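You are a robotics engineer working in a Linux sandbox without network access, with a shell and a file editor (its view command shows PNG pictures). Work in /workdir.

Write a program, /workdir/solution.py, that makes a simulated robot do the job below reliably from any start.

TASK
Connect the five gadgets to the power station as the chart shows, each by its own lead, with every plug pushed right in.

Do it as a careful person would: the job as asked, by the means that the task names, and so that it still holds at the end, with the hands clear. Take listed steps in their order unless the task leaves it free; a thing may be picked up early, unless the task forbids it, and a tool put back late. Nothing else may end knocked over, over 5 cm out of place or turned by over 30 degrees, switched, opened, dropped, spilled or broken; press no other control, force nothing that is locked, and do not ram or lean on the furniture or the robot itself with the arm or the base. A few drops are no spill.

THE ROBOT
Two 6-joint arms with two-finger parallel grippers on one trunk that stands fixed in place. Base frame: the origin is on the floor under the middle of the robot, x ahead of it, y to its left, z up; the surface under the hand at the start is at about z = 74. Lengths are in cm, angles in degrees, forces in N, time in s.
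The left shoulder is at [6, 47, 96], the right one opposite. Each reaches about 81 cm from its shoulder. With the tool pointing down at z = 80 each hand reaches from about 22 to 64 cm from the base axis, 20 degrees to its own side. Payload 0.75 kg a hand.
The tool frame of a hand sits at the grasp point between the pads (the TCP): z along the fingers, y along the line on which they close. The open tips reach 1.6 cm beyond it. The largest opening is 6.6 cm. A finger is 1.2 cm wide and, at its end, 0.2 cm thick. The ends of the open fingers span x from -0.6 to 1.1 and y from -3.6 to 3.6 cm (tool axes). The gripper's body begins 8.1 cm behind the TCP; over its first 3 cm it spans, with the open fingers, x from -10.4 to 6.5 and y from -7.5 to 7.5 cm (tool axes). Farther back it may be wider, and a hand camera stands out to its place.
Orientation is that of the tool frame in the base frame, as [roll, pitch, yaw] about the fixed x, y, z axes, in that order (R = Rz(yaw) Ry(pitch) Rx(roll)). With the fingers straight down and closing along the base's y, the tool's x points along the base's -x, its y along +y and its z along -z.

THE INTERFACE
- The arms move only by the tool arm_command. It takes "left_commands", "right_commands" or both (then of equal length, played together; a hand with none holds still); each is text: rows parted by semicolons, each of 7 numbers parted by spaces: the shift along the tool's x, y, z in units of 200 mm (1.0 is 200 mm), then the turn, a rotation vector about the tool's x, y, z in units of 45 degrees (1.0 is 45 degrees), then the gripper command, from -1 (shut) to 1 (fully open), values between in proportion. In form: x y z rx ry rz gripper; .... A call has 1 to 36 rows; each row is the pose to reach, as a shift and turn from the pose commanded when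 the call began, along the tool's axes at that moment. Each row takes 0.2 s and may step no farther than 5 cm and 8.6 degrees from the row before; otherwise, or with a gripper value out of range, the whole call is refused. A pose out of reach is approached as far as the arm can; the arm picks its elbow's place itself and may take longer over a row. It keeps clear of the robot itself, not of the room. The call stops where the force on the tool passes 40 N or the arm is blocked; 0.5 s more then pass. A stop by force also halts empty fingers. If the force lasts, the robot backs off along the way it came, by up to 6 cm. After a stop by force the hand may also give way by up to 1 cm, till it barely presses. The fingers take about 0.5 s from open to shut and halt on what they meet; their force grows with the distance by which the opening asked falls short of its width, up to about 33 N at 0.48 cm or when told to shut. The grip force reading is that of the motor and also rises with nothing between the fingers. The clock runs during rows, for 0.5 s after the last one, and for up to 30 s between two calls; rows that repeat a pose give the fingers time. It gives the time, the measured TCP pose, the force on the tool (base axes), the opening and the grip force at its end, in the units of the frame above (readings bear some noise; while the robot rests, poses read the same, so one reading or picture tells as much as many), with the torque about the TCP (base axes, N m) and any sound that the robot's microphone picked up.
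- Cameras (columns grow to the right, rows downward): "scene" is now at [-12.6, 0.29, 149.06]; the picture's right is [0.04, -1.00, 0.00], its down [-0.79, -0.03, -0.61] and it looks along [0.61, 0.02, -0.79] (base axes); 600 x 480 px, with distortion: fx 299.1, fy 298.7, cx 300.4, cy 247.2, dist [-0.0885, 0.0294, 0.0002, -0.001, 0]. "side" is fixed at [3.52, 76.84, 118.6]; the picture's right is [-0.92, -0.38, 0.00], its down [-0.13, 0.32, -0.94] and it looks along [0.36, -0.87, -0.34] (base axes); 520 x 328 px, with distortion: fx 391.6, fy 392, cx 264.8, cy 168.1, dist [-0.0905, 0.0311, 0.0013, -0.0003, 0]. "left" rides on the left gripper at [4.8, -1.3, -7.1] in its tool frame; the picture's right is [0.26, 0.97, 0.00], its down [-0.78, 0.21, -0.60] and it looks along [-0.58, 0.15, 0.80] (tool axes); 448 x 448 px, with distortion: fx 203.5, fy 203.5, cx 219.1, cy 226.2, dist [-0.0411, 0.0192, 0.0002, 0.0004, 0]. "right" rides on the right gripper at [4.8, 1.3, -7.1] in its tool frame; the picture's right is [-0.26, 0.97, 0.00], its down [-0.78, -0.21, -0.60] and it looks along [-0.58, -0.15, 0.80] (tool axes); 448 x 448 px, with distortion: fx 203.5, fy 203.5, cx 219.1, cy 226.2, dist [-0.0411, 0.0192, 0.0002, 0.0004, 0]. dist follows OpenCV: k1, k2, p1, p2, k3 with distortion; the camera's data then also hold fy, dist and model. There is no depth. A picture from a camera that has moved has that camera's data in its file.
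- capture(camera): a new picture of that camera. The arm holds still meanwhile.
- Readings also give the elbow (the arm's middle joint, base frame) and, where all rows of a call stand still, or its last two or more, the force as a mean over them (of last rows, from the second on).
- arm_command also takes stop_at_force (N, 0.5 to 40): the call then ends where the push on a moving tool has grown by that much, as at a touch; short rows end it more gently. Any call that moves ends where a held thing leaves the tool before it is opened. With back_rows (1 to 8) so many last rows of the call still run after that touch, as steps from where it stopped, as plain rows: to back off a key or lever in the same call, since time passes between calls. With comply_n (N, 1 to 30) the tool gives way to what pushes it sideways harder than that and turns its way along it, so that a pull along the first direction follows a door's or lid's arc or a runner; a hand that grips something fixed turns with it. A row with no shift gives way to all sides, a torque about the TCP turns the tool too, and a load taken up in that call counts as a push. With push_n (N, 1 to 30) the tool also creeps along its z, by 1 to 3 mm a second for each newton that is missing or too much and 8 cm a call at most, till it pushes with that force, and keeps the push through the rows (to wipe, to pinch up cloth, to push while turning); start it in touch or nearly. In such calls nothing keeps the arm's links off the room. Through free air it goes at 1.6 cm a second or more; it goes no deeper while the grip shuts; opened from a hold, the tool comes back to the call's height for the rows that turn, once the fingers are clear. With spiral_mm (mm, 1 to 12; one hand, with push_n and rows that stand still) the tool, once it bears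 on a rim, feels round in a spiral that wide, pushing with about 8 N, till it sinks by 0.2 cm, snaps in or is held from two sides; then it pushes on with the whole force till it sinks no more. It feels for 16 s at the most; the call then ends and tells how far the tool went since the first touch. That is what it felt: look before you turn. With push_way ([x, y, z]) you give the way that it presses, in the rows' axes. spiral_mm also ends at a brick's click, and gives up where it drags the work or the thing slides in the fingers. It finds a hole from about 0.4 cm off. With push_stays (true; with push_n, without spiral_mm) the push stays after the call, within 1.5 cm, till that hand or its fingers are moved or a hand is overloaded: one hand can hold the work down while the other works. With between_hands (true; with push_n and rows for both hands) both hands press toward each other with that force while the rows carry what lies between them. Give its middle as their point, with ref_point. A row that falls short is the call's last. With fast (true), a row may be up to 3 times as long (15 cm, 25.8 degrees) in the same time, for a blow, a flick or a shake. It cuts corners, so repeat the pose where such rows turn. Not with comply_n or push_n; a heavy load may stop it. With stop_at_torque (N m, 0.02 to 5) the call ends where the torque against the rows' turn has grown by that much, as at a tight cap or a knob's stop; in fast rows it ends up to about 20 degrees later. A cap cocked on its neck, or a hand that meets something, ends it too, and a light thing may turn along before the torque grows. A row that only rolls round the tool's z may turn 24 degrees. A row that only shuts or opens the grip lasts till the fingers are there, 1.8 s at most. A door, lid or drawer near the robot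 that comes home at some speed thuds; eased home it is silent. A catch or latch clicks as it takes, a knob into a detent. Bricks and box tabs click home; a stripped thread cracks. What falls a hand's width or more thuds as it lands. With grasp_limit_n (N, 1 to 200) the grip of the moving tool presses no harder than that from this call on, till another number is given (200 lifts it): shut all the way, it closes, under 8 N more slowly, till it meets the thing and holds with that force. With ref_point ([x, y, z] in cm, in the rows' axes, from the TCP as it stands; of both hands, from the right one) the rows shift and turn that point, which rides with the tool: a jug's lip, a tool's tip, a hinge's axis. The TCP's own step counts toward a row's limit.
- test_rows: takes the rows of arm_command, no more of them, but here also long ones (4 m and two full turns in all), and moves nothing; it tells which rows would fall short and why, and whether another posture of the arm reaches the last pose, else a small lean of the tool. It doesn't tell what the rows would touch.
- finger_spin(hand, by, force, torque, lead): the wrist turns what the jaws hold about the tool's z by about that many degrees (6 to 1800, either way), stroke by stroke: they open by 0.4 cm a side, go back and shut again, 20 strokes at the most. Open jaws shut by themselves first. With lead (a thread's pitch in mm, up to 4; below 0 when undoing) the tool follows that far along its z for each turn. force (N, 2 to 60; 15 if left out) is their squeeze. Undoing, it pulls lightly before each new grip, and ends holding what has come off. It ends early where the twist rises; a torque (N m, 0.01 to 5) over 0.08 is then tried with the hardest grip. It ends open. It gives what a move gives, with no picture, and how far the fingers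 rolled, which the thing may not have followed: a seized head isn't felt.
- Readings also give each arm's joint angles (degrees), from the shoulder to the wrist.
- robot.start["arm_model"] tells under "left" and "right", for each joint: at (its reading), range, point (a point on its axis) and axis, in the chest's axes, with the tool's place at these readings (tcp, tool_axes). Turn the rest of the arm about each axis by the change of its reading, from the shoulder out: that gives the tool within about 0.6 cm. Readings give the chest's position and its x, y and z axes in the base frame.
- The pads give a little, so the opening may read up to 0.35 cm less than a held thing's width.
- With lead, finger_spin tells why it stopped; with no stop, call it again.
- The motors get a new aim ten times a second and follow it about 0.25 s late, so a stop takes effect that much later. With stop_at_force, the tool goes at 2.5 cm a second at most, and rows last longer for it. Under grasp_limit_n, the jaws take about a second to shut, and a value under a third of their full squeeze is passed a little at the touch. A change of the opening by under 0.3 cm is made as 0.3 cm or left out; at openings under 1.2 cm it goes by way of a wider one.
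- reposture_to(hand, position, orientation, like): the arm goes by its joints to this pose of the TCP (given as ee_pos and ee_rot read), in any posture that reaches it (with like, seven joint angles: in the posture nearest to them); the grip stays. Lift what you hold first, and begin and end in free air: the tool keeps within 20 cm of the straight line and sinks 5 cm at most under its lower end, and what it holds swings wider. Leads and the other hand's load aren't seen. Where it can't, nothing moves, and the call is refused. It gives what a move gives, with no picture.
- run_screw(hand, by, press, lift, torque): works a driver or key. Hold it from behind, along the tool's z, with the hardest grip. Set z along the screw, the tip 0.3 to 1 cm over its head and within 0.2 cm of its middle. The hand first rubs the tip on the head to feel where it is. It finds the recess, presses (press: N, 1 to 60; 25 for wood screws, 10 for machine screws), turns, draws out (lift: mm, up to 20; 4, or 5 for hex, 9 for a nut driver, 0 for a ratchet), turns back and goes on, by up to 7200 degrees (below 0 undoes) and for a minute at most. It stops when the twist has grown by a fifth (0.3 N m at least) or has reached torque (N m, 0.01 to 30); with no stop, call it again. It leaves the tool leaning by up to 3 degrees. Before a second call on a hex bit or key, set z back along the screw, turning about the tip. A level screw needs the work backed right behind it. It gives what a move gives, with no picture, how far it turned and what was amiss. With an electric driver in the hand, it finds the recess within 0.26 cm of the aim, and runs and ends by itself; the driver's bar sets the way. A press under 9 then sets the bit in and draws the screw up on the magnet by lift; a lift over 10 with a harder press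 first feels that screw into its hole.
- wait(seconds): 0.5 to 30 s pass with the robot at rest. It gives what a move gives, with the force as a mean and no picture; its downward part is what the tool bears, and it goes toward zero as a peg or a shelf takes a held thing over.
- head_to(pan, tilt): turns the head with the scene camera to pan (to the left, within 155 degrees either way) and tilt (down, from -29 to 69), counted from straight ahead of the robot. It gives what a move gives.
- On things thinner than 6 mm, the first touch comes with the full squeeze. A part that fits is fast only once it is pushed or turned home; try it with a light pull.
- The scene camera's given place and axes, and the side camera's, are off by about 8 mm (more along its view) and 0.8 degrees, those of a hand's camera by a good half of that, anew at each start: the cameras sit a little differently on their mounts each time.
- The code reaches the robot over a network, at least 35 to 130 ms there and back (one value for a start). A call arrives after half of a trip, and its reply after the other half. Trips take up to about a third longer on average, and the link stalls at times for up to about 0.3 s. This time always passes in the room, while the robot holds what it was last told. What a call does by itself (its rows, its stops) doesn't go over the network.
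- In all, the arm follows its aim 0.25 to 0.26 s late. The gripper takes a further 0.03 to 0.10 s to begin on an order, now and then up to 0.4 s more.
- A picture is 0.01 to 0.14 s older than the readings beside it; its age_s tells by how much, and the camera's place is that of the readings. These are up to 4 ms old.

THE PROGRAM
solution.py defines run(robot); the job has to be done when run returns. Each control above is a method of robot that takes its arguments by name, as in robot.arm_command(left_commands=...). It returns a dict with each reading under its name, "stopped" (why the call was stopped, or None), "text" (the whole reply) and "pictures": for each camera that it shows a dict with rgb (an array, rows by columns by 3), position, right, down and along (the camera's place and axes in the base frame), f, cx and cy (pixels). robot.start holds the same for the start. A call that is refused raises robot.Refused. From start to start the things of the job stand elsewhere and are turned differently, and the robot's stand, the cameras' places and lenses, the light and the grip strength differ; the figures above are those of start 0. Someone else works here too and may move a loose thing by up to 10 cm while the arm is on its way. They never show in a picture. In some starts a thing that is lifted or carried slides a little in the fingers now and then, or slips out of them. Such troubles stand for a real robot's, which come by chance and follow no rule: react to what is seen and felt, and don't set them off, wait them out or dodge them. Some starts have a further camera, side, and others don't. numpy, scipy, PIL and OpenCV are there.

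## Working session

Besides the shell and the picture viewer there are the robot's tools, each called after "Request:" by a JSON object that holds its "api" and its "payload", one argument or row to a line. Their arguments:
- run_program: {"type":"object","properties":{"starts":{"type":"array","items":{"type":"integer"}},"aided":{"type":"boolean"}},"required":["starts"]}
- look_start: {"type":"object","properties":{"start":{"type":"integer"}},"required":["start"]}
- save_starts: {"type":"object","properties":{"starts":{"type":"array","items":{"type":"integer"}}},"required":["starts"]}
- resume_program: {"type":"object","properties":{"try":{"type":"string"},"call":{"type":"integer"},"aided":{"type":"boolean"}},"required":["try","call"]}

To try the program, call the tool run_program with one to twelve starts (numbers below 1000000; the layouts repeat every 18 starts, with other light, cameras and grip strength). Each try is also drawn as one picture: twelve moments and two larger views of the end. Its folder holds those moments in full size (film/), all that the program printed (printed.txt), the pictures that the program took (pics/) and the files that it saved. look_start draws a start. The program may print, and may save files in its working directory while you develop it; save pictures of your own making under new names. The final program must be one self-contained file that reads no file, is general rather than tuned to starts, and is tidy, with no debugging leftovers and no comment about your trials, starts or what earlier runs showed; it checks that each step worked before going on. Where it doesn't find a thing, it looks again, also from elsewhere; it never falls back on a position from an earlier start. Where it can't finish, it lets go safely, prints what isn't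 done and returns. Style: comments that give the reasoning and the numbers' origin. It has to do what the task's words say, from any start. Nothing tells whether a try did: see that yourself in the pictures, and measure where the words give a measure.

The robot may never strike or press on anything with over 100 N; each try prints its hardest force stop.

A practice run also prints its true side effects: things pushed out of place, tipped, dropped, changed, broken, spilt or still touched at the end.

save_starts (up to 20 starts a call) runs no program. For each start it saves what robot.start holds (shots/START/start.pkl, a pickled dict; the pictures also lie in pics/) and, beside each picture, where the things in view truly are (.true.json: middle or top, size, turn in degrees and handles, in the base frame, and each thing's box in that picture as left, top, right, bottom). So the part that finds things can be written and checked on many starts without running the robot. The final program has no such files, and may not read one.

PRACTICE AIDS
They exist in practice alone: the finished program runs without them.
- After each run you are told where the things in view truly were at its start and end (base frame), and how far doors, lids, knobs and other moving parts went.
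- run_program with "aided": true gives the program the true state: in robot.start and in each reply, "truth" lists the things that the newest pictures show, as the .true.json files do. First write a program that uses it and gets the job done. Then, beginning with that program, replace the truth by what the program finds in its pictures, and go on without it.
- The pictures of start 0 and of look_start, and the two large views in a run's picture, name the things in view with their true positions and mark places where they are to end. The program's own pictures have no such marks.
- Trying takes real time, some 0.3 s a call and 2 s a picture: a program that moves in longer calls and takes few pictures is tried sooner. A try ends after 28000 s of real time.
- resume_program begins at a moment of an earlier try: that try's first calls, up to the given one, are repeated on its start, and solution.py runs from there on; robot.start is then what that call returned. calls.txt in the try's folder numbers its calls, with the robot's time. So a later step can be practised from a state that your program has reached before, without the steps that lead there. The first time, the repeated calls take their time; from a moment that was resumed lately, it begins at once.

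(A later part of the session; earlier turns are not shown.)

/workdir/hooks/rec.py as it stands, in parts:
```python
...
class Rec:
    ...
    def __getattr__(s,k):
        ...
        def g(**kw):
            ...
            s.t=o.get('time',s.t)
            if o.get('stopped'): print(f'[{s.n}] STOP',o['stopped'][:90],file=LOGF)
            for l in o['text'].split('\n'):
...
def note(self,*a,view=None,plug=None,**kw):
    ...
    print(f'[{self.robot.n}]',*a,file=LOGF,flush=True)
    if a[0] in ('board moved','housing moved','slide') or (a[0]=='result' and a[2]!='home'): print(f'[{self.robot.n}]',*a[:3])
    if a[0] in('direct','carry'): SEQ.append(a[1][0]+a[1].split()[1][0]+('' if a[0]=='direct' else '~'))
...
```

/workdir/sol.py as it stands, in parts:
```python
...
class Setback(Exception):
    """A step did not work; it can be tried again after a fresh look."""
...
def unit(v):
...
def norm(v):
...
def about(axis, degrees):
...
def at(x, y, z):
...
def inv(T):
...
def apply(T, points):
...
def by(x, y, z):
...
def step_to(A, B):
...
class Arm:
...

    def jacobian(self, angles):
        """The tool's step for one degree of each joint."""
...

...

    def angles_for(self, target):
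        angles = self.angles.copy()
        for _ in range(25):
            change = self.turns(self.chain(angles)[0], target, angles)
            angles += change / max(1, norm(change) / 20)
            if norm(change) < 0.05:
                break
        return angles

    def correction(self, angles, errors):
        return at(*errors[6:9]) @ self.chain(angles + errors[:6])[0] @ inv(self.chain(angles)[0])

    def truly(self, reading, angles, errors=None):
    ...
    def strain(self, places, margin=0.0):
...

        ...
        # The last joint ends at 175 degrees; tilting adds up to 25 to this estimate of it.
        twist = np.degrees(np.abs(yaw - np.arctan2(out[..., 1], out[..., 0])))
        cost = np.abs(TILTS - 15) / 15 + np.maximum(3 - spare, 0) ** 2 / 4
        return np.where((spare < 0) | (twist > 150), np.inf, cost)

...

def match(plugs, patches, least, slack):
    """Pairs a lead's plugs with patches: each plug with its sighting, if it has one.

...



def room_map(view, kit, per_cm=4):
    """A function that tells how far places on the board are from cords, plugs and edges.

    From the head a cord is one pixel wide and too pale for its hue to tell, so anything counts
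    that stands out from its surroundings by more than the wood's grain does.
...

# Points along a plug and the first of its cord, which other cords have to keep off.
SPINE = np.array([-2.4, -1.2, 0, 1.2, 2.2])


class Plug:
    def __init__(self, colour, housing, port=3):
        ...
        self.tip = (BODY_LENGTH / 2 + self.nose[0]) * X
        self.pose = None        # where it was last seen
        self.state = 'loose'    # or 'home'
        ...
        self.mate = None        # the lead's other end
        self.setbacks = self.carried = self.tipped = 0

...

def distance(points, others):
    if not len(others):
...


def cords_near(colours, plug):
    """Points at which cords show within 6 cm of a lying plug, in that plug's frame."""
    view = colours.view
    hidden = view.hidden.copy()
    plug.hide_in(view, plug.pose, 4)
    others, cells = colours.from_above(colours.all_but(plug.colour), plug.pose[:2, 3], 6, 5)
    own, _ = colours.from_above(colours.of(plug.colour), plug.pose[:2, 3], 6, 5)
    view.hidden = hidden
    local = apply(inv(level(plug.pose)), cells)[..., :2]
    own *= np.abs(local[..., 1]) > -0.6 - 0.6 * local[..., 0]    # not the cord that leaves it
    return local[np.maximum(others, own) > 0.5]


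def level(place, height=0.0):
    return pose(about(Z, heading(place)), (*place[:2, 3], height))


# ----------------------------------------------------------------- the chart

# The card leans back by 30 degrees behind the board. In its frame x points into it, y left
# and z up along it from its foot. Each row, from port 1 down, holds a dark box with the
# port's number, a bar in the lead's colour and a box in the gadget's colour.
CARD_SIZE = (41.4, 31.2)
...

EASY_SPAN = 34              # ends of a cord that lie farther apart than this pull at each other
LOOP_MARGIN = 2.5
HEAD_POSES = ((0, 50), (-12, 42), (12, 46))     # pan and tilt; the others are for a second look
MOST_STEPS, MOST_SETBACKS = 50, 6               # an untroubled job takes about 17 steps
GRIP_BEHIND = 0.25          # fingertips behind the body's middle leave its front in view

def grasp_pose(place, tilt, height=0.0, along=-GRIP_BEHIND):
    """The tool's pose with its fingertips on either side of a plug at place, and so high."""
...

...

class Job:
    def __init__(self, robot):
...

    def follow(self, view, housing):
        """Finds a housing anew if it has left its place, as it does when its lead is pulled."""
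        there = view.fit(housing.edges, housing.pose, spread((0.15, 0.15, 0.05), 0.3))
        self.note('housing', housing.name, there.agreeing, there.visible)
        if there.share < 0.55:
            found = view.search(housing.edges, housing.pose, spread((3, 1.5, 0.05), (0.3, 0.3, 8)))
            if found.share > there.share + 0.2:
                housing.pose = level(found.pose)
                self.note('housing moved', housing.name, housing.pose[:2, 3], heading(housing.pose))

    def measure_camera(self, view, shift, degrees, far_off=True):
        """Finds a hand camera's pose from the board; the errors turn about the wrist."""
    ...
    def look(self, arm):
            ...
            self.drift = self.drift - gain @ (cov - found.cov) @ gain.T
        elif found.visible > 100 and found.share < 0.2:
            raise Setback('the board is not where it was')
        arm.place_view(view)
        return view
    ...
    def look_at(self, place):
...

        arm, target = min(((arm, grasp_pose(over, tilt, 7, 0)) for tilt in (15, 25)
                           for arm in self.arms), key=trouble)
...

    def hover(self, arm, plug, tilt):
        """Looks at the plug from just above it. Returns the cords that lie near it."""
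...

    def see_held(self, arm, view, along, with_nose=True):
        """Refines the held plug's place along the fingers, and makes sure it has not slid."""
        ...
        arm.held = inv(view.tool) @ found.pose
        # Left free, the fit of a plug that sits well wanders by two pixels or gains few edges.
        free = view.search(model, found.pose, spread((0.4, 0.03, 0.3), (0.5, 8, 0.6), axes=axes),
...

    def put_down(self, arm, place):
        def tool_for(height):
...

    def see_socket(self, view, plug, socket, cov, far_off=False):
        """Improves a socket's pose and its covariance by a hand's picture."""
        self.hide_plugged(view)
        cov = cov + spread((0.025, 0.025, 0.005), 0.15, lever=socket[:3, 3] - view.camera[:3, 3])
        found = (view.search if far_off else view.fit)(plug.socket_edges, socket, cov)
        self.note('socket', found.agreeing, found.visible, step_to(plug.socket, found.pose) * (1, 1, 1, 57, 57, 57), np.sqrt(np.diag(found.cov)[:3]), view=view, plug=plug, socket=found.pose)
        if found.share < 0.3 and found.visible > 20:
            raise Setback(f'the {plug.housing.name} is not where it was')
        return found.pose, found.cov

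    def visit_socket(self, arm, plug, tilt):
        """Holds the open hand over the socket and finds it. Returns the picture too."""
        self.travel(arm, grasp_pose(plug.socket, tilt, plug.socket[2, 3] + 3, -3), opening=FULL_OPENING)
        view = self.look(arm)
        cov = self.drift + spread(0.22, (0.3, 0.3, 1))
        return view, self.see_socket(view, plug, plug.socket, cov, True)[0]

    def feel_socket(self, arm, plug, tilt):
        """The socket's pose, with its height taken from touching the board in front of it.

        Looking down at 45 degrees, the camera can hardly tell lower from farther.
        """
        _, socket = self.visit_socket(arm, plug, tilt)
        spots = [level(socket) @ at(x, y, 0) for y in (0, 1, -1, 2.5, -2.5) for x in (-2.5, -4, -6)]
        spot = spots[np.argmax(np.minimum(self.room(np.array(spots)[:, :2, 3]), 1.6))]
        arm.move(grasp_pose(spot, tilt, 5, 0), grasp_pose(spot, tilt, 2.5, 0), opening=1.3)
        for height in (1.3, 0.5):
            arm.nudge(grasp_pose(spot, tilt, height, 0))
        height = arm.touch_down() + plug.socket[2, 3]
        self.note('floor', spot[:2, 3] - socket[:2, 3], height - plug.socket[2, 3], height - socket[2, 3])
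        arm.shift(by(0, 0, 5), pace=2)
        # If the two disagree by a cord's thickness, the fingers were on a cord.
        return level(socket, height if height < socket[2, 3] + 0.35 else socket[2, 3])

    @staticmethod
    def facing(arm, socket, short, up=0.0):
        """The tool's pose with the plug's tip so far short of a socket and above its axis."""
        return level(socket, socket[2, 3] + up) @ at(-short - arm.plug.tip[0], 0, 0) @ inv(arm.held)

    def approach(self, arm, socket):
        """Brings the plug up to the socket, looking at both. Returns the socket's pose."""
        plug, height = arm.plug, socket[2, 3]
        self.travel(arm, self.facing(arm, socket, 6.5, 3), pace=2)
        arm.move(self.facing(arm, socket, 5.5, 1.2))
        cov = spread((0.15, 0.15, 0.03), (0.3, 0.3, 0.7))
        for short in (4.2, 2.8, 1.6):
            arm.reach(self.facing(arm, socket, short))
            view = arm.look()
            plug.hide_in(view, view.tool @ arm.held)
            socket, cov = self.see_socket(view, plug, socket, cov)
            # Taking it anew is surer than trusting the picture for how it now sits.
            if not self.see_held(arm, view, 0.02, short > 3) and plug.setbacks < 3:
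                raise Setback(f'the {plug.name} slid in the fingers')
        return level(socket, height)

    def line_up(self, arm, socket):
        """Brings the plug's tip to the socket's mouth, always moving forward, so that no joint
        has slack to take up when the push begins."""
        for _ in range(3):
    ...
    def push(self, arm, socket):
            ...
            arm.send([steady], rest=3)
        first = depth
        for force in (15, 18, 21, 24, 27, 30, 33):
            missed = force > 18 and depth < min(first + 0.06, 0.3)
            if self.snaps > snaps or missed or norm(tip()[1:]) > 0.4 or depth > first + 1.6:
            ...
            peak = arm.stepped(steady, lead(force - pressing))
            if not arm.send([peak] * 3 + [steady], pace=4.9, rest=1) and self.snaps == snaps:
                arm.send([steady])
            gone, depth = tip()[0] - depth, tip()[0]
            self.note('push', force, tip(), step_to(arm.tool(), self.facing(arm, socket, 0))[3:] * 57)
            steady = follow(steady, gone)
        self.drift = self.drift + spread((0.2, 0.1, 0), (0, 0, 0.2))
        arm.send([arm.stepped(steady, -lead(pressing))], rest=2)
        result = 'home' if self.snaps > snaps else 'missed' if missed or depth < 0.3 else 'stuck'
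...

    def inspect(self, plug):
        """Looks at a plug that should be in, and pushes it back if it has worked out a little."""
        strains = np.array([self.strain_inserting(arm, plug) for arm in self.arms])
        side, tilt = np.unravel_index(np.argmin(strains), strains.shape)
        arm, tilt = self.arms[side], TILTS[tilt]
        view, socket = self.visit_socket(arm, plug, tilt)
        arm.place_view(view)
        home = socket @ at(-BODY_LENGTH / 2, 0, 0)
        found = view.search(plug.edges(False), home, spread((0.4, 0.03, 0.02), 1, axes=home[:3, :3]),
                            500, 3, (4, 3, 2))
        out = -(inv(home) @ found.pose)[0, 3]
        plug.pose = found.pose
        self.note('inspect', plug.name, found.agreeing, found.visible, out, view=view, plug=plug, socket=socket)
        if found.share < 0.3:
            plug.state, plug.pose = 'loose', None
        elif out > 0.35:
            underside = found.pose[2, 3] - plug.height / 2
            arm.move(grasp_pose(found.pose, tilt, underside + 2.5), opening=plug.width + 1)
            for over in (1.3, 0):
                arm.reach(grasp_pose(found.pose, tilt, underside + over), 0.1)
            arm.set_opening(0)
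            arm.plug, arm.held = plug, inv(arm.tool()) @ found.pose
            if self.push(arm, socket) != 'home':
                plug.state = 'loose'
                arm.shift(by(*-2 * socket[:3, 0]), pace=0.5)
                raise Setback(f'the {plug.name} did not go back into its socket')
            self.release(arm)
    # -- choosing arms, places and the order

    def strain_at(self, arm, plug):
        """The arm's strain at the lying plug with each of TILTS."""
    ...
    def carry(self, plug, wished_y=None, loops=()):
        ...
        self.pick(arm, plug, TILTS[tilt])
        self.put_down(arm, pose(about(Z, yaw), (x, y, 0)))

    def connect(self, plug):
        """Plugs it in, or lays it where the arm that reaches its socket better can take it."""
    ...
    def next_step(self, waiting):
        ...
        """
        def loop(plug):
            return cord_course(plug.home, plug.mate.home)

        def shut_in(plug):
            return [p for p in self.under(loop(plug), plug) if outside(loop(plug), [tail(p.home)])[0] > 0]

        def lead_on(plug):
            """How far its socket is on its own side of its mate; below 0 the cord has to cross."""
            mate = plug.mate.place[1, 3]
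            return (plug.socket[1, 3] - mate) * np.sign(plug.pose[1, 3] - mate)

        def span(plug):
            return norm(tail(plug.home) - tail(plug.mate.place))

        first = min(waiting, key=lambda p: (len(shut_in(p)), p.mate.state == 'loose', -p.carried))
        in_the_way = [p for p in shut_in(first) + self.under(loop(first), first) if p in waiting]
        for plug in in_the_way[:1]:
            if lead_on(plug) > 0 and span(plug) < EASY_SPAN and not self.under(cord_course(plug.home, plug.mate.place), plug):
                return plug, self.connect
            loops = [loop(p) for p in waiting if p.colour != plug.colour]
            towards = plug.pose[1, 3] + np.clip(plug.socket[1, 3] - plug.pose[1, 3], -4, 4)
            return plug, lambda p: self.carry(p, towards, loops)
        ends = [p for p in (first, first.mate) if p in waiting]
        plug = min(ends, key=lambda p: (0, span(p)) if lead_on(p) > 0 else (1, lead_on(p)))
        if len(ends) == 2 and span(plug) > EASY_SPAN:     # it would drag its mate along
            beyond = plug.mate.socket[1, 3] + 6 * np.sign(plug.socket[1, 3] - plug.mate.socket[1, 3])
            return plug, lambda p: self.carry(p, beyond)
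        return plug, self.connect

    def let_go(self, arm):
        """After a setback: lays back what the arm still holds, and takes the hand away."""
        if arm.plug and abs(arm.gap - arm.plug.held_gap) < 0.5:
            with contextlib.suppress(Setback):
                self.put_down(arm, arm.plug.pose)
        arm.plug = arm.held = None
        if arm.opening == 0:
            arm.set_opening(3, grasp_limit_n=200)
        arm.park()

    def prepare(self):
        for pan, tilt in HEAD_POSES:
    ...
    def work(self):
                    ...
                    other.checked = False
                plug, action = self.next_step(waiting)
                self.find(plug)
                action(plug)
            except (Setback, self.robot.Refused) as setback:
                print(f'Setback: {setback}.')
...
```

```bash
cd /workdir; cp -r src tmp/src_024; python3 - <<'E'
def sub(f,a,b,n=1):
    s=open(f).read(); assert s.count(a)>=1,(f,a); assert n==0 or s.count(a)==n,(f,a,s.count(a)); open(f,'w').write(s.replace(a,b))
def between(f,a,b,new):
    s=open(f).read(); i=s.index(a); j=s.index(b,i) if b else len(s); open(f,'w').write(s[:i]+new+s[j:])

# ---- arm
sub('src/d_arm.py',"""        twist = np.degrees(np.abs(yaw - np.arctan2(out[..., 1], out[..., 0])))
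""","""        twist = np.degrees(np.abs(yaw - np.arctan2(out[..., 1], out[..., 0])))
""")
between('src/d_arm.py','    def jacobian(self','    def correction(',
'''    def angles_for(self, target):
        angles, scale = self.angles.copy(), np.array([1, 1, 1, 20, 20, 20])
        for _ in range(25):
            T, axes, points = self.chain(angles)
            J = np.radians(np.c_[np.cross(axes, T[:3, 3] - points), axes] * scale).T
            change = np.linalg.solve(J.T @ J + 1e-4 * np.eye(6), J.T @ (step_to(T, target) * scale))
            angles += change / max(1, norm(change) / 20)
            if norm(change) < 0.05:
                break
        return angles

''')

# ---- plugs
between('src/e_plugs.py','def match(','\n\n\ndef room_map','''def match(plugs, patches, least, doubt):
    """Pairs a lead's plugs with patches: each plug with its sighting, if it has one.

    The kinds look much alike, so a sighting may score by doubt less than its patch's best.
    One that is 10 cm or more from the plug's last place loses as much.
    """
    best = [[next(s for s in patch if s.kind == plug.kind) for patch in patches] for plug in plugs]
    gain = np.zeros((len(plugs), len(patches)))
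    for i, k in np.ndindex(*gain.shape):
        seen, last = best[i][k], plugs[i].pose
        far = 0 if last is None else min(norm((seen.pose - last)[:2, 3]) / 10, 1)
        if seen.score > max(least + far * doubt / 2, patches[k][0].score - doubt):
            gain[i, k] = seen.score - far * doubt
    return [(plugs[i], best[i][k]) for i, k in zip(*linear_sum_assignment(-gain)) if gain[i, k]]
''')
sub('src/f_plug.py',"self.setbacks = self.carried = self.tipped = 0","self.setbacks = self.carried = self.dragged = self.tipped = 0")
between('src/f_plug.py','def distance(','def level(','''def cords_near(colours, plug):
    """Points at which cords show within 6 cm of a lying plug, in that plug's frame."""
    view, per_cm = colours.view, 5
    hidden = view.hidden.copy()
    plug.hide_in(view, plug.pose, 4)
    others, cells = colours.from_above(colours.all_but(plug.colour), plug.pose[:2, 3], 6, per_cm)
    own, _ = colours.from_above(colours.of(plug.colour), plug.pose[:2, 3], 6, per_cm)
    view.hidden = hidden
    local = apply(inv(level(plug.pose)), cells)[..., :2]
    own *= np.abs(local[..., 1]) > -0.6 - 0.6 * local[..., 0]    # not the cord that leaves it
    marks = np.maximum(others, own) > 0.5
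    # The plug's own shadow can pass for black, but only in specks under 2 cm long.
    _, labels, boxes, _ = cv2.connectedComponentsWithStats(cv2.dilate(np.uint8(marks), None))
    return local[marks & (np.hypot(boxes[:, 2] - 2, boxes[:, 3] - 2) > 2 * per_cm)[labels]]


def clearance(cords, middle, half):
    """How far the cords keep outside a rectangle in the plug's frame; below 0 they enter it."""
    return np.max(np.abs(cords - middle) - half, axis=1).min(initial=2.0)


''')

# ---- job
between('src/g_job.py','def grasp_pose(','class Job','''class Grasp:
    """A way to take a plug: the arm, its tilt, and whether it comes from the nose's end."""

    def __init__(self, arm, tilt, backwards=False):
        self.arm, self.tilt, self.backwards = arm, tilt, backwards

    def pose(self, place, height=0.0, along=-GRIP_BEHIND):
        """The tool's pose with its fingertips on either side of a plug at place, and so high."""
        axes = hand_axes(self.tilt, heading(place) + 180 * self.backwards)
        x, y, _ = apply(level(place), along * X) - axes @ FINGERTIP
        return pose(axes, (x, y, height - np.min(TOES @ axes[2])))


def footing(place, height=0.0):
    """The fingertips' x, y, z and yaw at a plug that lies at place."""
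    return np.array([*place[:2, 3], height, heading(place)])


def turned_back(footings, backwards):
    yaw = (footings[..., 3:] + 180 * backwards + 180) % 360 - 180
    return np.concatenate([footings[..., :3], yaw], -1)


''')
sub('src/g_job.py',"MOST_STEPS, MOST_SETBACKS = 50, 6 ","MOST_STEPS, MOST_SETBACKS = 60, 8 ")
between('src/g_job.py','    def follow(','    def measure_camera','''    def follow(self, view, housing):
        """Finds a housing anew if it has left its place, as it does when its lead is pulled."""
        there = view.fit(housing.edges, housing.pose, spread((0.15, 0.15, 0.05), 0.3))
        self.note('housing', housing.name, there.agreeing, there.visible)
        if there.share < 0.75:
            found = view.search(housing.edges, housing.pose, spread((3, 1.5, 0.05), (0.3, 0.3, 8)))
            if found.share > max(there.share + 0.2, 0.6):
                housing.pose = level(found.pose)
                self.note('housing moved', housing.name, housing.pose[:2, 3], heading(housing.pose))

''')
sub('src/g_job.py',"""        elif found.visible > 100 and found.share < 0.2:
            raise Setback('the board is not where it was')
""","")
sub('src/d_arm.py',"return np.where((spare < 0) | (twist > 150), np.inf, cost)","return np.where((spare < 0) | (twist > 150) | (np.abs(yaw) > 3), np.inf, cost)")
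sub('src/h_find.py',"grasp_pose(over, tilt, 7, 0)","Grasp(arm, tilt).pose(over, 7, 0)")

# ---- grip
between('src/i_grip.py','    def hover(','    def see_held(','''    def hover(self, grasp, plug):
        """Looks at the plug from just above it. Returns the cords that lie near it."""
        before = plug.pose
        self.travel(grasp.arm, grasp.pose(plug.pose, 4.5), opening=FULL_OPENING)
        colours = self.spot(self.look(grasp.arm), plug, plug.pose[:2, 3], 3)
        if not colours or abs(heading(inv(level(before)) @ level(plug.pose))) > 25:
            raise Setback(f'the {plug.name} no longer lies as it did')
        return cords_near(colours, plug)

    def straddle(self, grasp, plug, along=-GRIP_BEHIND):
        """Lowers the open fingers round the plug, to 0.2 cm over the board."""
        arm = grasp.arm
        arm.move(grasp.pose(plug.pose, 3, along), opening=plug.width + 2 * FINGER_PLAY)
        arm.nudge(grasp.pose(plug.pose, 2, along))
        view = arm.look()
        found = view.fit(plug.edges(), plug.pose, lying_spread(plug.pose, 0.15, 3))
        self.note('low', found.agreeing, found.visible, step_to(plug.pose, found.pose) * (1, 1, 1, 57, 57, 57), view=view, plug=plug)
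        if found.share < 0.25:
            raise Setback(f'the {plug.name} no longer lies as it did')
        plug.pose = found.pose
        for height in (1.3, 0.7, 0.2, 0.2, 0.1):
            arm.nudge(grasp.pose(plug.pose, height, along))
            if arm.toe_height() < 0.33:
                break

    def grip(self, grasp, plug):
        """Takes the plug by its sides, level and with its underside even with the fingertips.

        A picture can tell neither its pitch nor its height well enough, and its cord may
        hold it tilted. So it is first held lightly, and pressed flat as the fingers slide down.
        """
        arm = grasp.arm
        self.straddle(grasp, plug)
        above = arm.toe_height()  #D
        arm.set_opening(0, grasp_limit_n=3)
        bulky = arm.gap > plug.width + 0.15
        light = arm.gap  #D
        floor = arm.touch_down()
        arm.set_opening(0, grasp_limit_n=200)
        self.note('grip', above, floor, arm.toe_height(), light, arm.gap)
        tool = arm.tool()
        middle = apply(tool, apply(inv(tool), plug.pose[:3, 3]) * (1, 0, 1))
        across = -tool[:3, 1] if grasp.backwards else tool[:3, 1]
        ahead = unit(np.cross(across, Z))
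        lies = pose(np.c_[ahead, across, np.cross(ahead, across)],
                    (*middle[:2], floor + plug.height / 2))
        # The pads read 0.1 cm less than they hold.
        if plug.kind != 'barrel' and abs(arm.gap + 0.1 - plug.height) < 0.1:
            self.tip_over(grasp, plug)
            raise Setback(f'the {plug.name} stood on its edge')
        # A cord that is pinched with the plug shows far more in the light grip than in the hard.
        if not -0.08 < arm.gap - plug.held_gap < (0.035 if bulky else 0.08):
            raise Setback(f'the fingers closed to {arm.gap:.2f} cm on the {plug.name}')
        arm.plug, arm.held = plug, inv(tool) @ lies

    def tip_over(self, grasp, plug):
        """Lets go of a plug with the hand rolled by 40 degrees; it topples from 32 on.

        This is done well short of the housings, and the other way if its cord turns it back.
        """
        arm, place = grasp.arm, level(plug.pose)
        place[0, 3] = min(place[0, 3], -5)
        lean = np.sign(place[:3, 1] @ arm.to_shoulder(place[:3, 3])) * (-1) ** plug.tipped
        plug.tipped += 1
        upright = Grasp(arm, min(grasp.tilt, 15), grasp.backwards).pose(place)
        axes = about(place[:3, 0], -40 * lean) @ upright[:3, :3]
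        target = arm.within_reach(pose(axes, place[:3, 3] + 1.5 * Z - axes @ FINGERTIP))
        self.travel(arm, at(0, 0, 2) @ target, pace=2)
        arm.reach(target)
        arm.set_opening(2.4)
        arm.shift(by(*-5 * axes[:, 2]), pace=1)

    def drag(self, grasp, plug, cords):
        """Draws a plug 3.5 cm away from the cords at it, by its freest part, be that the sleeve."""
        arm, start = grasp.arm, level(plug.pose)

        def gain(shift):
            target = grasp.pose(start @ at(*shift), 0.6)
            reachable = norm(arm.to_shoulder(apply(target, WRIST))) < LONGEST_REACH + 1
            return 10 * (reachable and self.kit.clear_of(target, 4)) + np.mean(
                [clearance(cords, share * shift[:2], (1.8, plug.width / 2)) for share in (.3, .6, 1)])

        shift = max((about(Z, a) @ (3.5 * X) for a in range(0, 360, 20)), key=gain)
        along = max((-2, -0.8, 0.5), key=lambda x: clearance(cords, (x, 0), plug.finger_room))
        self.note('drag', plug.name, along, shift)
        self.straddle(grasp, plug, along)
        arm.set_opening(0, grasp_limit_n=12)
        arm.shift(by(*start[:3, :3] @ shift + 0.4 * Z), pace=1)
        arm.set_opening(plug.width + 2 * FINGER_PLAY, grasp_limit_n=200)
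        plug.pose = start @ at(*shift) @ inv(start) @ plug.pose

    def pick(self, grasp, plug):
        """A cord that got between the fingers would be carried off and pulled from its socket."""
        cords = self.hover(grasp, plug)
        free = clearance(cords, (-GRIP_BEHIND, 0), plug.finger_room)
        self.note('cords', plug.name, free)
        if free < 0 and plug.dragged < 3:
            plug.dragged += 1
            self.drag(grasp, plug, cords)
            raise Setback(f'a cord lay against the {plug.name}')
        self.grip(grasp, plug)
        grasp.arm.shift(by(0, 0, 3), pace=1.5)

''')
sub('src/f_plug.py',"        self.pose = None        # where","        self.finger_room = (0.9, self.width / 2 + FINGER_PLAY + 0.4)    # half length and width\n        self.pose = None        # where")
sub('src/f_plug.py',"SPINE = np.array([-2.4, -1.2, 0, 1.2, 2.2])\n","SPINE = np.array([-2.4, -1.2, 0, 1.2, 2.2])\nFINGER_PLAY = 0.6           # between an open finger and a plug: four times the arm's scatter\n")
between('src/i_grip.py',"        # Left free, the fit","    def put_down",'''        # Left free, the fit of a plug that sits well wanders by few pixels or gains few edges.
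        free = view.search(model, found.pose, spread((0.4, 0.03, 0.3), (0.5, 8, 0.6), axes=axes),
                           2000, 3, (4, 3, 2))
        ends = [view.pixels(apply(f.pose, [plug.tip, -plug.tip])) for f in (found, free)]
        self.note('held', found.agreeing, free.agreeing, found.visible, np.abs(ends[0] - ends[1]).max(), step_to(guess, found.pose) * (1, 1, 1, 57, 57, 57), view=view, plug=plug, held=arm.held)
        if np.abs(ends[0] - ends[1]).max() > 7 and free.agreeing >= found.agreeing + 12:
            arm.held = inv(view.tool) @ free.pose
            # Taking it anew is surer than trusting the picture for how it now sits.
            if plug.setbacks < 3:
                raise Setback(f'the {plug.name} slid in the fingers')

''')

# ---- insert
between('src/j_insert.py','    def see_socket(','    @staticmethod','''    def see_socket(self, view, plug, socket, cov, far_off=False):
        """Improves a socket's pose and its covariance by a hand's picture."""
        self.hide_plugged(view)
        cov = cov + spread((0.025, 0.025, 0.005), 0.15, lever=socket[:3, 3] - view.camera[:3, 3])
        found = (view.search if far_off else view.fit)(plug.socket_edges, socket, cov)
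        self.note('socket', found.agreeing, found.visible, step_to(plug.socket, found.pose) * (1, 1, 1, 57, 57, 57), np.sqrt(np.diag(found.cov)[:3]), view=view, plug=plug, socket=found.pose)
        return found if found.share > 0.3 else Fit(socket, cov, 0, found.visible)

    def visit_socket(self, grasp, plug):
        """Holds the open hand over the socket and finds it. Returns the picture too."""
        over = grasp.pose(plug.socket, plug.socket[2, 3] + 3, -3)
        self.travel(grasp.arm, over, opening=FULL_OPENING)
        view = self.look(grasp.arm)
        for shift, yaw in ((0.22, 1), (1.5, 6)):
            cov = self.drift + spread((shift, shift, 0.22), (0.3, 0.3, yaw))
            found = self.see_socket(view, plug, plug.socket, cov, far_off=True)
            if found.share > 0.45:
                break
        if not found.agreeing:
            raise Setback(f'the {plug.housing.name} is not where it was')
        if norm(step_to(plug.socket, found.pose) * (1, 1, 0, 0, 0, 20)) > 0.6:
            plug.housing.pose = level(found.pose @ inv(plug.socket) @ plug.housing.pose)
            self.note('housing moved', plug.housing.name, plug.housing.pose[:2, 3], heading(plug.housing.pose))
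        return view, found.pose

    def feel_socket(self, grasp, plug):
        """The socket's pose, with its height taken from touching the board in front of it.

        Looking down at 45 degrees, the camera can hardly tell lower from farther.
        """
        arm, (_, socket) = grasp.arm, self.visit_socket(grasp, plug)
        spots = [level(socket) @ at(x, y, 0) for y in (0, 1, -1, 2.5, -2.5) for x in (-2.5, -4, -6)]
        spot = spots[np.argmax(np.minimum(self.room(np.array(spots)[:, :2, 3]), 1.6))]
        arm.move(grasp.pose(spot, 5, 0), grasp.pose(spot, 2.5, 0), opening=1.3)
        for height in (1.3, 0.5):
            arm.nudge(grasp.pose(spot, height, 0))
        height = arm.touch_down() + plug.socket[2, 3]
        self.note('floor', spot[:2, 3] - socket[:2, 3], height - plug.socket[2, 3], height - socket[2, 3])
        arm.shift(by(0, 0, 5), pace=2)
        # If the two disagree by a cord's thickness, the fingers were on a cord.
        return level(socket, height if height < socket[2, 3] + 0.35 else socket[2, 3])

''')
between('src/j_insert.py','    def approach(','    def line_up(','''    def approach(self, arm, socket):
        """Brings the plug up to the socket, looking at both. Returns the socket's pose."""
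        plug, height = arm.plug, socket[2, 3]
        self.see_held(arm, arm.look(), 0.2)
        self.travel(arm, self.facing(arm, socket, 6.5, 3), pace=2)
        arm.move(self.facing(arm, socket, 5.5, 1.2))
        cov, fits = spread((0.15, 0.15, 0.03), (0.3, 0.3, 0.7)), []
        for short in (4.2, 2.8, 1.6):
            arm.reach(self.facing(arm, socket, short), 0.2)
            view = arm.look()
            plug.hide_in(view, view.tool @ arm.held)
            fits.append(self.see_socket(view, plug, socket, cov))
            socket, cov = fits[-1].pose, fits[-1].cov
            self.see_held(arm, view, 0.02, short > 3)
            if len(fits) > 1 and all(f.visible > 15 and not f.agreeing for f in fits[-2:]):
                raise Setback(f'the {plug.housing.name} is not where it was')
        return level(socket, height)

''')
sub('src/j_insert.py',"""            if not arm.send([peak] * 3 + [steady], pace=4.9, rest=1) and self.snaps == snaps:
                arm.send([steady])
""","""            if not arm.send([peak] * 3 + [steady], pace=4.9, rest=1) and self.snaps == snaps:
                self.note('stop', force, tip())
                if tip()[0] < first - 0.3:      # after the force stop, the robot has backed off
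                    return 'missed'
                arm.send([steady], pace=0.7)
""")
sub('src/j_insert.py',"""        first = depth
""","""        first = depth
        self.drift = self.drift + spread((0.2, 0.1, 0), (0, 0, 0.2))
""")
sub('src/j_insert.py',"""            steady = follow(steady, gone)
        self.drift = self.drift + spread((0.2, 0.1, 0), (0, 0, 0.2))
""","""            steady = follow(steady, gone)
""")
between('src/j_insert.py','    def inspect(',None,'''    def inspect(self, plug):
        """Looks at a plug that should be in, and pushes it back if it has worked out a little."""
        grasp = self.easiest([self.strain_inserting(arm, plug) for arm in self.arms])
        arm, (view, socket) = grasp.arm, self.visit_socket(grasp, plug)
        arm.place_view(view)
        home = socket @ at(-BODY_LENGTH / 2, 0, 0)
        found = view.search(plug.edges(False), home, spread((0.4, 0.03, 0.02), 1, axes=home[:3, :3]),
                            500, 3, (4, 3, 2))
        out = -(inv(home) @ found.pose)[0, 3]
        plug.pose = found.pose
        self.note('inspect', plug.name, found.agreeing, found.visible, out, view=view, plug=plug, socket=socket)
        # Over a third of the edges agree where there is a plug, under a fifth where there is none.
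        if found.share < (0.3 if self.pops else 0.23):
            plug.state, plug.pose = 'loose', None
        elif out > 0.35:
            underside = found.pose[2, 3] - plug.height / 2
            arm.move(grasp.pose(found.pose, underside + 2.5), opening=plug.width + 1)
            for over in (1.3, 0):
                arm.reach(grasp.pose(found.pose, underside + over), 0.1)
            arm.set_opening(0)
            arm.plug, arm.held = plug, inv(arm.tool()) @ found.pose
            if self.push(arm, socket) != 'home':
                plug.state = 'loose'
                arm.shift(by(*-2 * socket[:3, 0]), pace=0.5)
                raise Setback(f'the {plug.name} did not go back into its socket')
            self.release(arm)

''')

# ---- plan
between('src/k_plan.py','    def strain_at(','    def let_go(','''    def strain_at(self, arm, plug, backwards=False):
        """The arm's strain at the lying plug with each of TILTS."""
        clear = [self.kit.clear_of(Grasp(arm, tilt, backwards).pose(plug.pose), 3) for tilt in TILTS]
        return np.where(clear, arm.strain(turned_back(footing(plug.pose), backwards)), np.inf)

    def strain_inserting(self, arm, plug):
        """The same at its socket. Under 12 degrees, the hand's body would near the housings."""
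        height = plug.home[2, 3] - plug.height / 2
        return np.where(TILTS < 12, np.inf, arm.strain(footing(plug.home, height)))

    def easiest(self, strains):
        side, tilt = np.unravel_index(np.argmin(strains), np.shape(strains))
        return Grasp(self.arms[side], TILTS[tilt])

    def carry(self, plug, wished_y=None, loops=()):
        """Lays the plug on a free place: the nearest outside the loops if any are given, else
        one near wished_y from which an arm can take it to its socket."""
        places = np.array(list(itertools.product(np.arange(-15, 3.1), np.arange(-32, 32.1, 0.5),
                                                 [0], range(-75, 76, 15))), float)
        ahead = np.c_[np.cos(np.radians(places[:, 3])), np.sin(np.radians(places[:, 3]))]
        spines = places[:, None, :2] + SPINE[:, None] * ahead[:, None]
        room = self.room(spines).min(1)
        for course in loops:
            noses, index = np.unique(np.round(2 * spines[:, -1]) / 2, axis=0, return_inverse=True)
            room = np.minimum(room, outside(course, noses)[index.ravel()] - LOOP_MARGIN)
        way = np.linalg.norm(places[:, :2] - plug.pose[:2, 3], axis=1)
        away = spines[:, 0] - tail(plug.mate.place)
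        cost = np.maximum(3 - room, 0) ** 2 + np.maximum(6 - room, 0) / 3       # crowding
        cost += np.abs(places[:, 3]) / 40 + way / (5 if loops else 40)
        cost += np.maximum(np.linalg.norm(away, axis=1) - EASY_SPAN + 4, 0)
        # A cord whose ends change sides curls, and then rolls and swings a plug that is let go.
        cost += 3 * ramp(away[:, 1] * side_of(plug), 4, 0)
        if wished_y is not None:
            cost += np.abs(places[:, 1] - wished_y) / 5
        if not loops:
            # Even without a curl, a plug swings some 40 degrees away from its mate.
            swung = places + np.outer(np.sign(away[:, 1]), (0, 0, 0, 40))
            taking = [(np.maximum(arm.strain(places, 1.0), arm.strain(swung))
                       + self.strain_inserting(arm, plug)).min(1) for arm in self.arms]
            cost += np.minimum(np.min(taking, 0), 30)
        ways = list(itertools.product(self.arms, (False, True)))
        total = cost[:, None] + [(arm.strain(turned_back(places, back)) + self.strain_at(arm, plug, back)) / 2
                                 + 2 * back for arm, back in ways]
        way, k, tilt = np.unravel_index(np.argmin(total), total.shape)
        if not np.isfinite(total[way, k, tilt]):
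            raise Setback(f'the {plug.name} is out of reach')
        (arm, backwards), (x, y, _, yaw) = ways[way], places[k]
        self.note('carry', plug.name, arm.side, TILTS[tilt], places[k], 'room', room[k], 'cost', total[way, k, tilt], 'back' * backwards)
        self.pick(Grasp(arm, TILTS[tilt], backwards), plug)
        self.put_down(arm, pose(about(Z, yaw), (x, y, 0)))

    def connect(self, plug):
        """Plugs it in, or lays it where the arm that reaches its socket better can take it."""
        inserting = np.array([self.strain_inserting(arm, plug) for arm in self.arms])
        total = inserting + [self.strain_at(arm, plug) for arm in self.arms]
        if total.min() > inserting.min() + 2.5 + 1.5 * plug.carried:
            plug.carried += 1
            return self.carry(plug)
        grasp = self.easiest(total)
        self.note('direct', plug.name, grasp.arm.side, grasp.tilt, total.min())
        socket = self.feel_socket(grasp, plug)
        self.pick(grasp, plug)
        self.insert(grasp.arm, socket)

    def next_step(self, waiting):
        """Chooses a plug and what to do with it."""
        first, *later = order = lead_order(waiting)
        for plug in (shut_in(first, waiting) + under(loop(first), first, waiting))[:1]:
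            if (lead_on(plug) > 0 and span(plug) < EASY_SPAN
                    and not under(cord_course(plug.home, plug.mate.place), plug, waiting)):
                return plug, self.connect
            earlier = order[:[p.colour for p in order].index(plug.colour)]
            plug.set_aside = True
            return plug, lambda p: self.carry(p, loops=[loop(q) for q in earlier])
        ends = [p for p in (first, first.mate) if p in waiting]
        plug = min(ends, key=lambda p: (0, span(p)) if lead_on(p) > 0 else (1, lead_on(p)))
        if len(ends) == 2 and span(plug) > EASY_SPAN:     # it would drag its mate along
            beyond = plug.mate.socket[1, 3] + 6 * np.sign(plug.socket[1, 3] - plug.mate.socket[1, 3])
            return plug, lambda p: self.carry(p, beyond)
        return plug, self.connect

''')
sub('src/k_plan.py',"            plug.set_aside = True\n","")
sub('src/k_plan.py',"        first, *later = order = lead_order(waiting)\n","        order = lead_order(waiting)\n        first = order[0]\n")
sub('src/k_plan.py',"        self.put_down(arm, pose(about(Z, yaw), (x, y, 0)))\n","        self.put_down(arm, pose(about(Z, yaw), (x, y, 0)))\n        plug.set_aside += bool(loops)\n")
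sub('src/f_plug.py',"self.setbacks = self.carried = self.dragged = self.tipped = 0","self.setbacks = self.carried = self.set_aside = self.dragged = self.tipped = 0")
sub('src/k_plan.py',"""                plug, action = self.next_step(waiting)
                self.find(plug)
                action(plug)
""","""                found = []      # a close look may show that the head took one end for the other
                while (step := self.next_step(waiting))[0] not in found:
                    plug = step[0]
                    self.find(plug)
                    found.append(plug)
                plug, action = step
                action(plug)
""")
s=open('src/f_plug.py').read()
i=s.index('def cords_near(')
s=s[:i]+'''def loop(plug):
    """The course of the plug's cord once both its ends are in."""
    return cord_course(plug.home, plug.mate.home)


def under(course, plug, loose):
    """The loose plugs of other leads that the plug's cord would cover or come close to on that
    course. One that has been set aside already is not moved again for a near thing."""
    return [p for p in loose if p.colour != plug.colour
            and outside(course, [p.pose[:2, 3]])[0] < LOOP_MARGIN - 1.3 * p.set_aside]


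def shut_in(plug, loose):
    """Those under the plug's loop that belong outside it."""
    return [p for p in under(loop(plug), plug, loose) if outside(loop(plug), [tail(p.home)])[0] > 0]


def lead_order(waiting):
    """A plug of each lead, in the order in which to finish the leads.

    A plug that is carried out of another lead's loop hooks that cord and pulls it out of its
    socket. So a loop's place is cleared first, and the lead goes first that needs the least of it.
    """
    order, lying_about = [], waiting
    while waiting:
        first = min(waiting, key=lambda p: (len(shut_in(p, lying_about)), p.mate.state == 'loose',
                                            -p.carried))
        cleared = under(loop(first), first, lying_about)
        waiting = [p for p in waiting if p.colour != first.colour]
        lying_about = [p for p in lying_about if p in waiting and p not in cleared]
        order.append(first)
    return order


def side_of(plug):
    """1 if it lies to the left of its mate, else -1."""
    return np.sign(plug.pose[1, 3] - plug.mate.place[1, 3])


def lead_on(plug):
    """How far its socket is on its own side of its mate; below 0 the ends have to change sides."""
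    return (plug.socket[1, 3] - plug.mate.place[1, 3]) * side_of(plug)


def span(plug):
    return norm(tail(plug.home) - tail(plug.mate.place))


'''+s[i:]
open('src/f_plug.py','w').write(s)
sub('src/g_job.py',"""EASY_SPAN = 34              # ends of a cord that lie farther apart than this pull at each other
LOOP_MARGIN = 2.5
""","")
sub('src/f_plug.py',"FINGER_PLAY = 0.6 ","EASY_SPAN = 34              # ends of a cord that lie farther apart than this pull at each other\nLOOP_MARGIN = 2.5           # by how much a cord's true course may differ from cord_course\nFINGER_PLAY = 0.6 ")
sub('hooks/rec.py',"o['stopped'][:90]","o['stopped'][:400]")
sub('hooks/rec.py',"'housing moved','slide')","'housing moved','drag')")
E
python3 build.py rec main; grep -n "grasp_pose\|distance(" src/*.py; python3 -m pyflakes sol.py; cat tmp/simplan.py
```

```text
# dry run of the planner on ideal states
from lab import *
class R: pass
def go(k):
    st=pickle.load(open(f'shots/{k}/start.pkl','rb')); r=R(); r.start=st; job=Job(r)
    import json; t=json.load(open(glob.glob(f'shots/{k}/pics/*scene*.true.json')[0])); t=t if isinstance(t,list) else t['things']
    b=[x for x in t if x['name']=='charging board'][0]; job.board=pose(about(Z,(b['yaw']+180)%180-90),(*b['centre'][:2],74.9))
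    H={h.name:h for h in job.kit.housings}
    for p,(c,g) in enumerate([('red','fan'),('yellow','speaker'),('black','night light'),('white','clock'),('purple','battery')]):
        a,b_=Plug(c,H['station'],p+1),Plug(c,H[g]); a.mate,b_.mate=b_,a; job.plugs+=[a,b_]
    for p in job.plugs: p.pose=at(0.93,[y for c,kd,y in HOME if c==p.colour and kd==p.kind][0],0.4)
    out=[]; cur={}
    def pick(arm,plug,tilt): cur.update(p=plug,s=f'{plug.name[0]}{plug.name.split()[1][0]}{arm.side[0].upper()}{tilt}')
    def put(arm,place): cur['p'].pose=place; out.append(cur['s']+f'>{place[0,3]:.0f},{place[1,3]:.0f},{heading(place):.0f}')
    job.feel_socket=lambda *a: None
    def ins(arm,s): p=cur['p']; p.pose=p.home; p.state='home'; out.append(cur['s'])
    job.pick,job.put_down,job.insert=pick,put,ins
    for _ in range(20):
        w=[p for p in job.plugs if p.state!='home']
        if not w: break
        pts=np.vstack([np.vstack([cord_course(p.pose,p.mate.pose),apply(p.pose,np.outer(SPINE,X))[:,:2]]) for p in job.plugs])
        from scipy.spatial import cKDTree; tr=cKDTree(pts); job.room=lambda P: tr.query(P)[0]-0.4
        plug,act=job.next_step(w); act(plug)
    print(k,job.board[:2,3].round(0),*out)
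for k in sys.argv[1:]: go(int(k))
python3.13: No module named pyflakes
```

```bash
cd /workdir; ls; wc -l src/*; cat build.py; cat hooks/main.py; cat tmp/simplan.py
```

```text
__pycache__
ba.py
build.py
chart.py
dev.py
dev2.py
dyn.py
fing.py
fing2.py
fing3.py
gt.py
hooks
kin.py
kin2.py
lab.py
pics
py
rect.py
runs
scn.py
shots
sol.py
solution.py
src
start0
tmp
tools.py
vis.py
   99 src/a_geom.py
  216 src/b_things.py
  140 src/c_view.py
  247 src/d_arm.py
  190 src/e_plugs.py
   52 src/f2_chart.py
  149 src/f_plug.py
  169 src/g_job.py
   72 src/h_find.py
  156 src/i_grip.py
  173 src/j_insert.py
  149 src/k_plan.py
 1812 total
import glob,sys
src=''.join(open(f).read() for f in sorted(glob.glob('/workdir/src/[a-y]*_*.py'),key=lambda f:f.replace('_',' ')))
open('/workdir/sol.py','w').write(src)
if len(sys.argv)>1:
    extra='' if sys.argv[1]=='final' else ''.join(open('/workdir/hooks/'+n+'.py').read() for n in sys.argv[1:])
    open('/workdir/solution.py','w').write(src+extra)

def run(robot):
    t0=time.time()
    job=restore(robot)[0] if RESUME else Job(Rec(robot))
    try:
        job.work()
        for arm in job.arms: arm.park()
    finally:
        dump(job); print(*SEQ); print('real',round(time.time()-t0),'sim',job.robot.t,'calls',job.robot.n,'home',sum(p.state=='home' for p in job.plugs))
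# dry run of the planner on ideal states
from lab import *
class R: pass
def go(k):
    st=pickle.load(open(f'shots/{k}/start.pkl','rb')); r=R(); r.start=st; job=Job(r)
    import json; t=json.load(open(glob.glob(f'shots/{k}/pics/*scene*.true.json')[0])); t=t if isinstance(t,list) else t['things']
    b=[x for x in t if x['name']=='charging board'][0]; job.board=pose(about(Z,(b['yaw']+180)%180-90),(*b['centre'][:2],74.9))
    H={h.name:h for h in job.kit.housings}
    for p,(c,g) in enumerate([('red','fan'),('yellow','speaker'),('black','night light'),('white','clock'),('purple','battery')]):
        a,b_=Plug(c,H['station'],p+1),Plug(c,H[g]); a.mate,b_.mate=b_,a; job.plugs+=[a,b_]
    for p in job.plugs: p.pose=at(0.93,[y for c,kd,y in HOME if c==p.colour and kd==p.kind][0],0.4)
    out=[]; cur={}
    def pick(arm,plug,tilt): cur.update(p=plug,s=f'{plug.name[0]}{plug.name.split()[1][0]}{arm.side[0].upper()}{tilt}')
    def put(arm,place): cur['p'].pose=place; out.append(cur['s']+f'>{place[0,3]:.0f},{place[1,3]:.0f},{heading(place):.0f}')
    job.feel_socket=lambda *a: None
    def ins(arm,s): p=cur['p']; p.pose=p.home; p.state='home'; out.append(cur['s'])
    job.pick,job.put_down,job.insert=pick,put,ins
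    for _ in range(20):
        w=[p for p in job.plugs if p.state!='home']
        if not w: break
        pts=np.vstack([np.vstack([cord_course(p.pose,p.mate.pose),apply(p.pose,np.outer(SPINE,X))[:,:2]]) for p in job.plugs])
        from scipy.spatial import cKDTree; tr=cKDTree(pts); job.room=lambda P: tr.query(P)[0]-0.4
        plug,act=job.next_step(w); act(plug)
    print(k,job.board[:2,3].round(0),*out)
for k in sys.argv[1:]: go(int(k))
```

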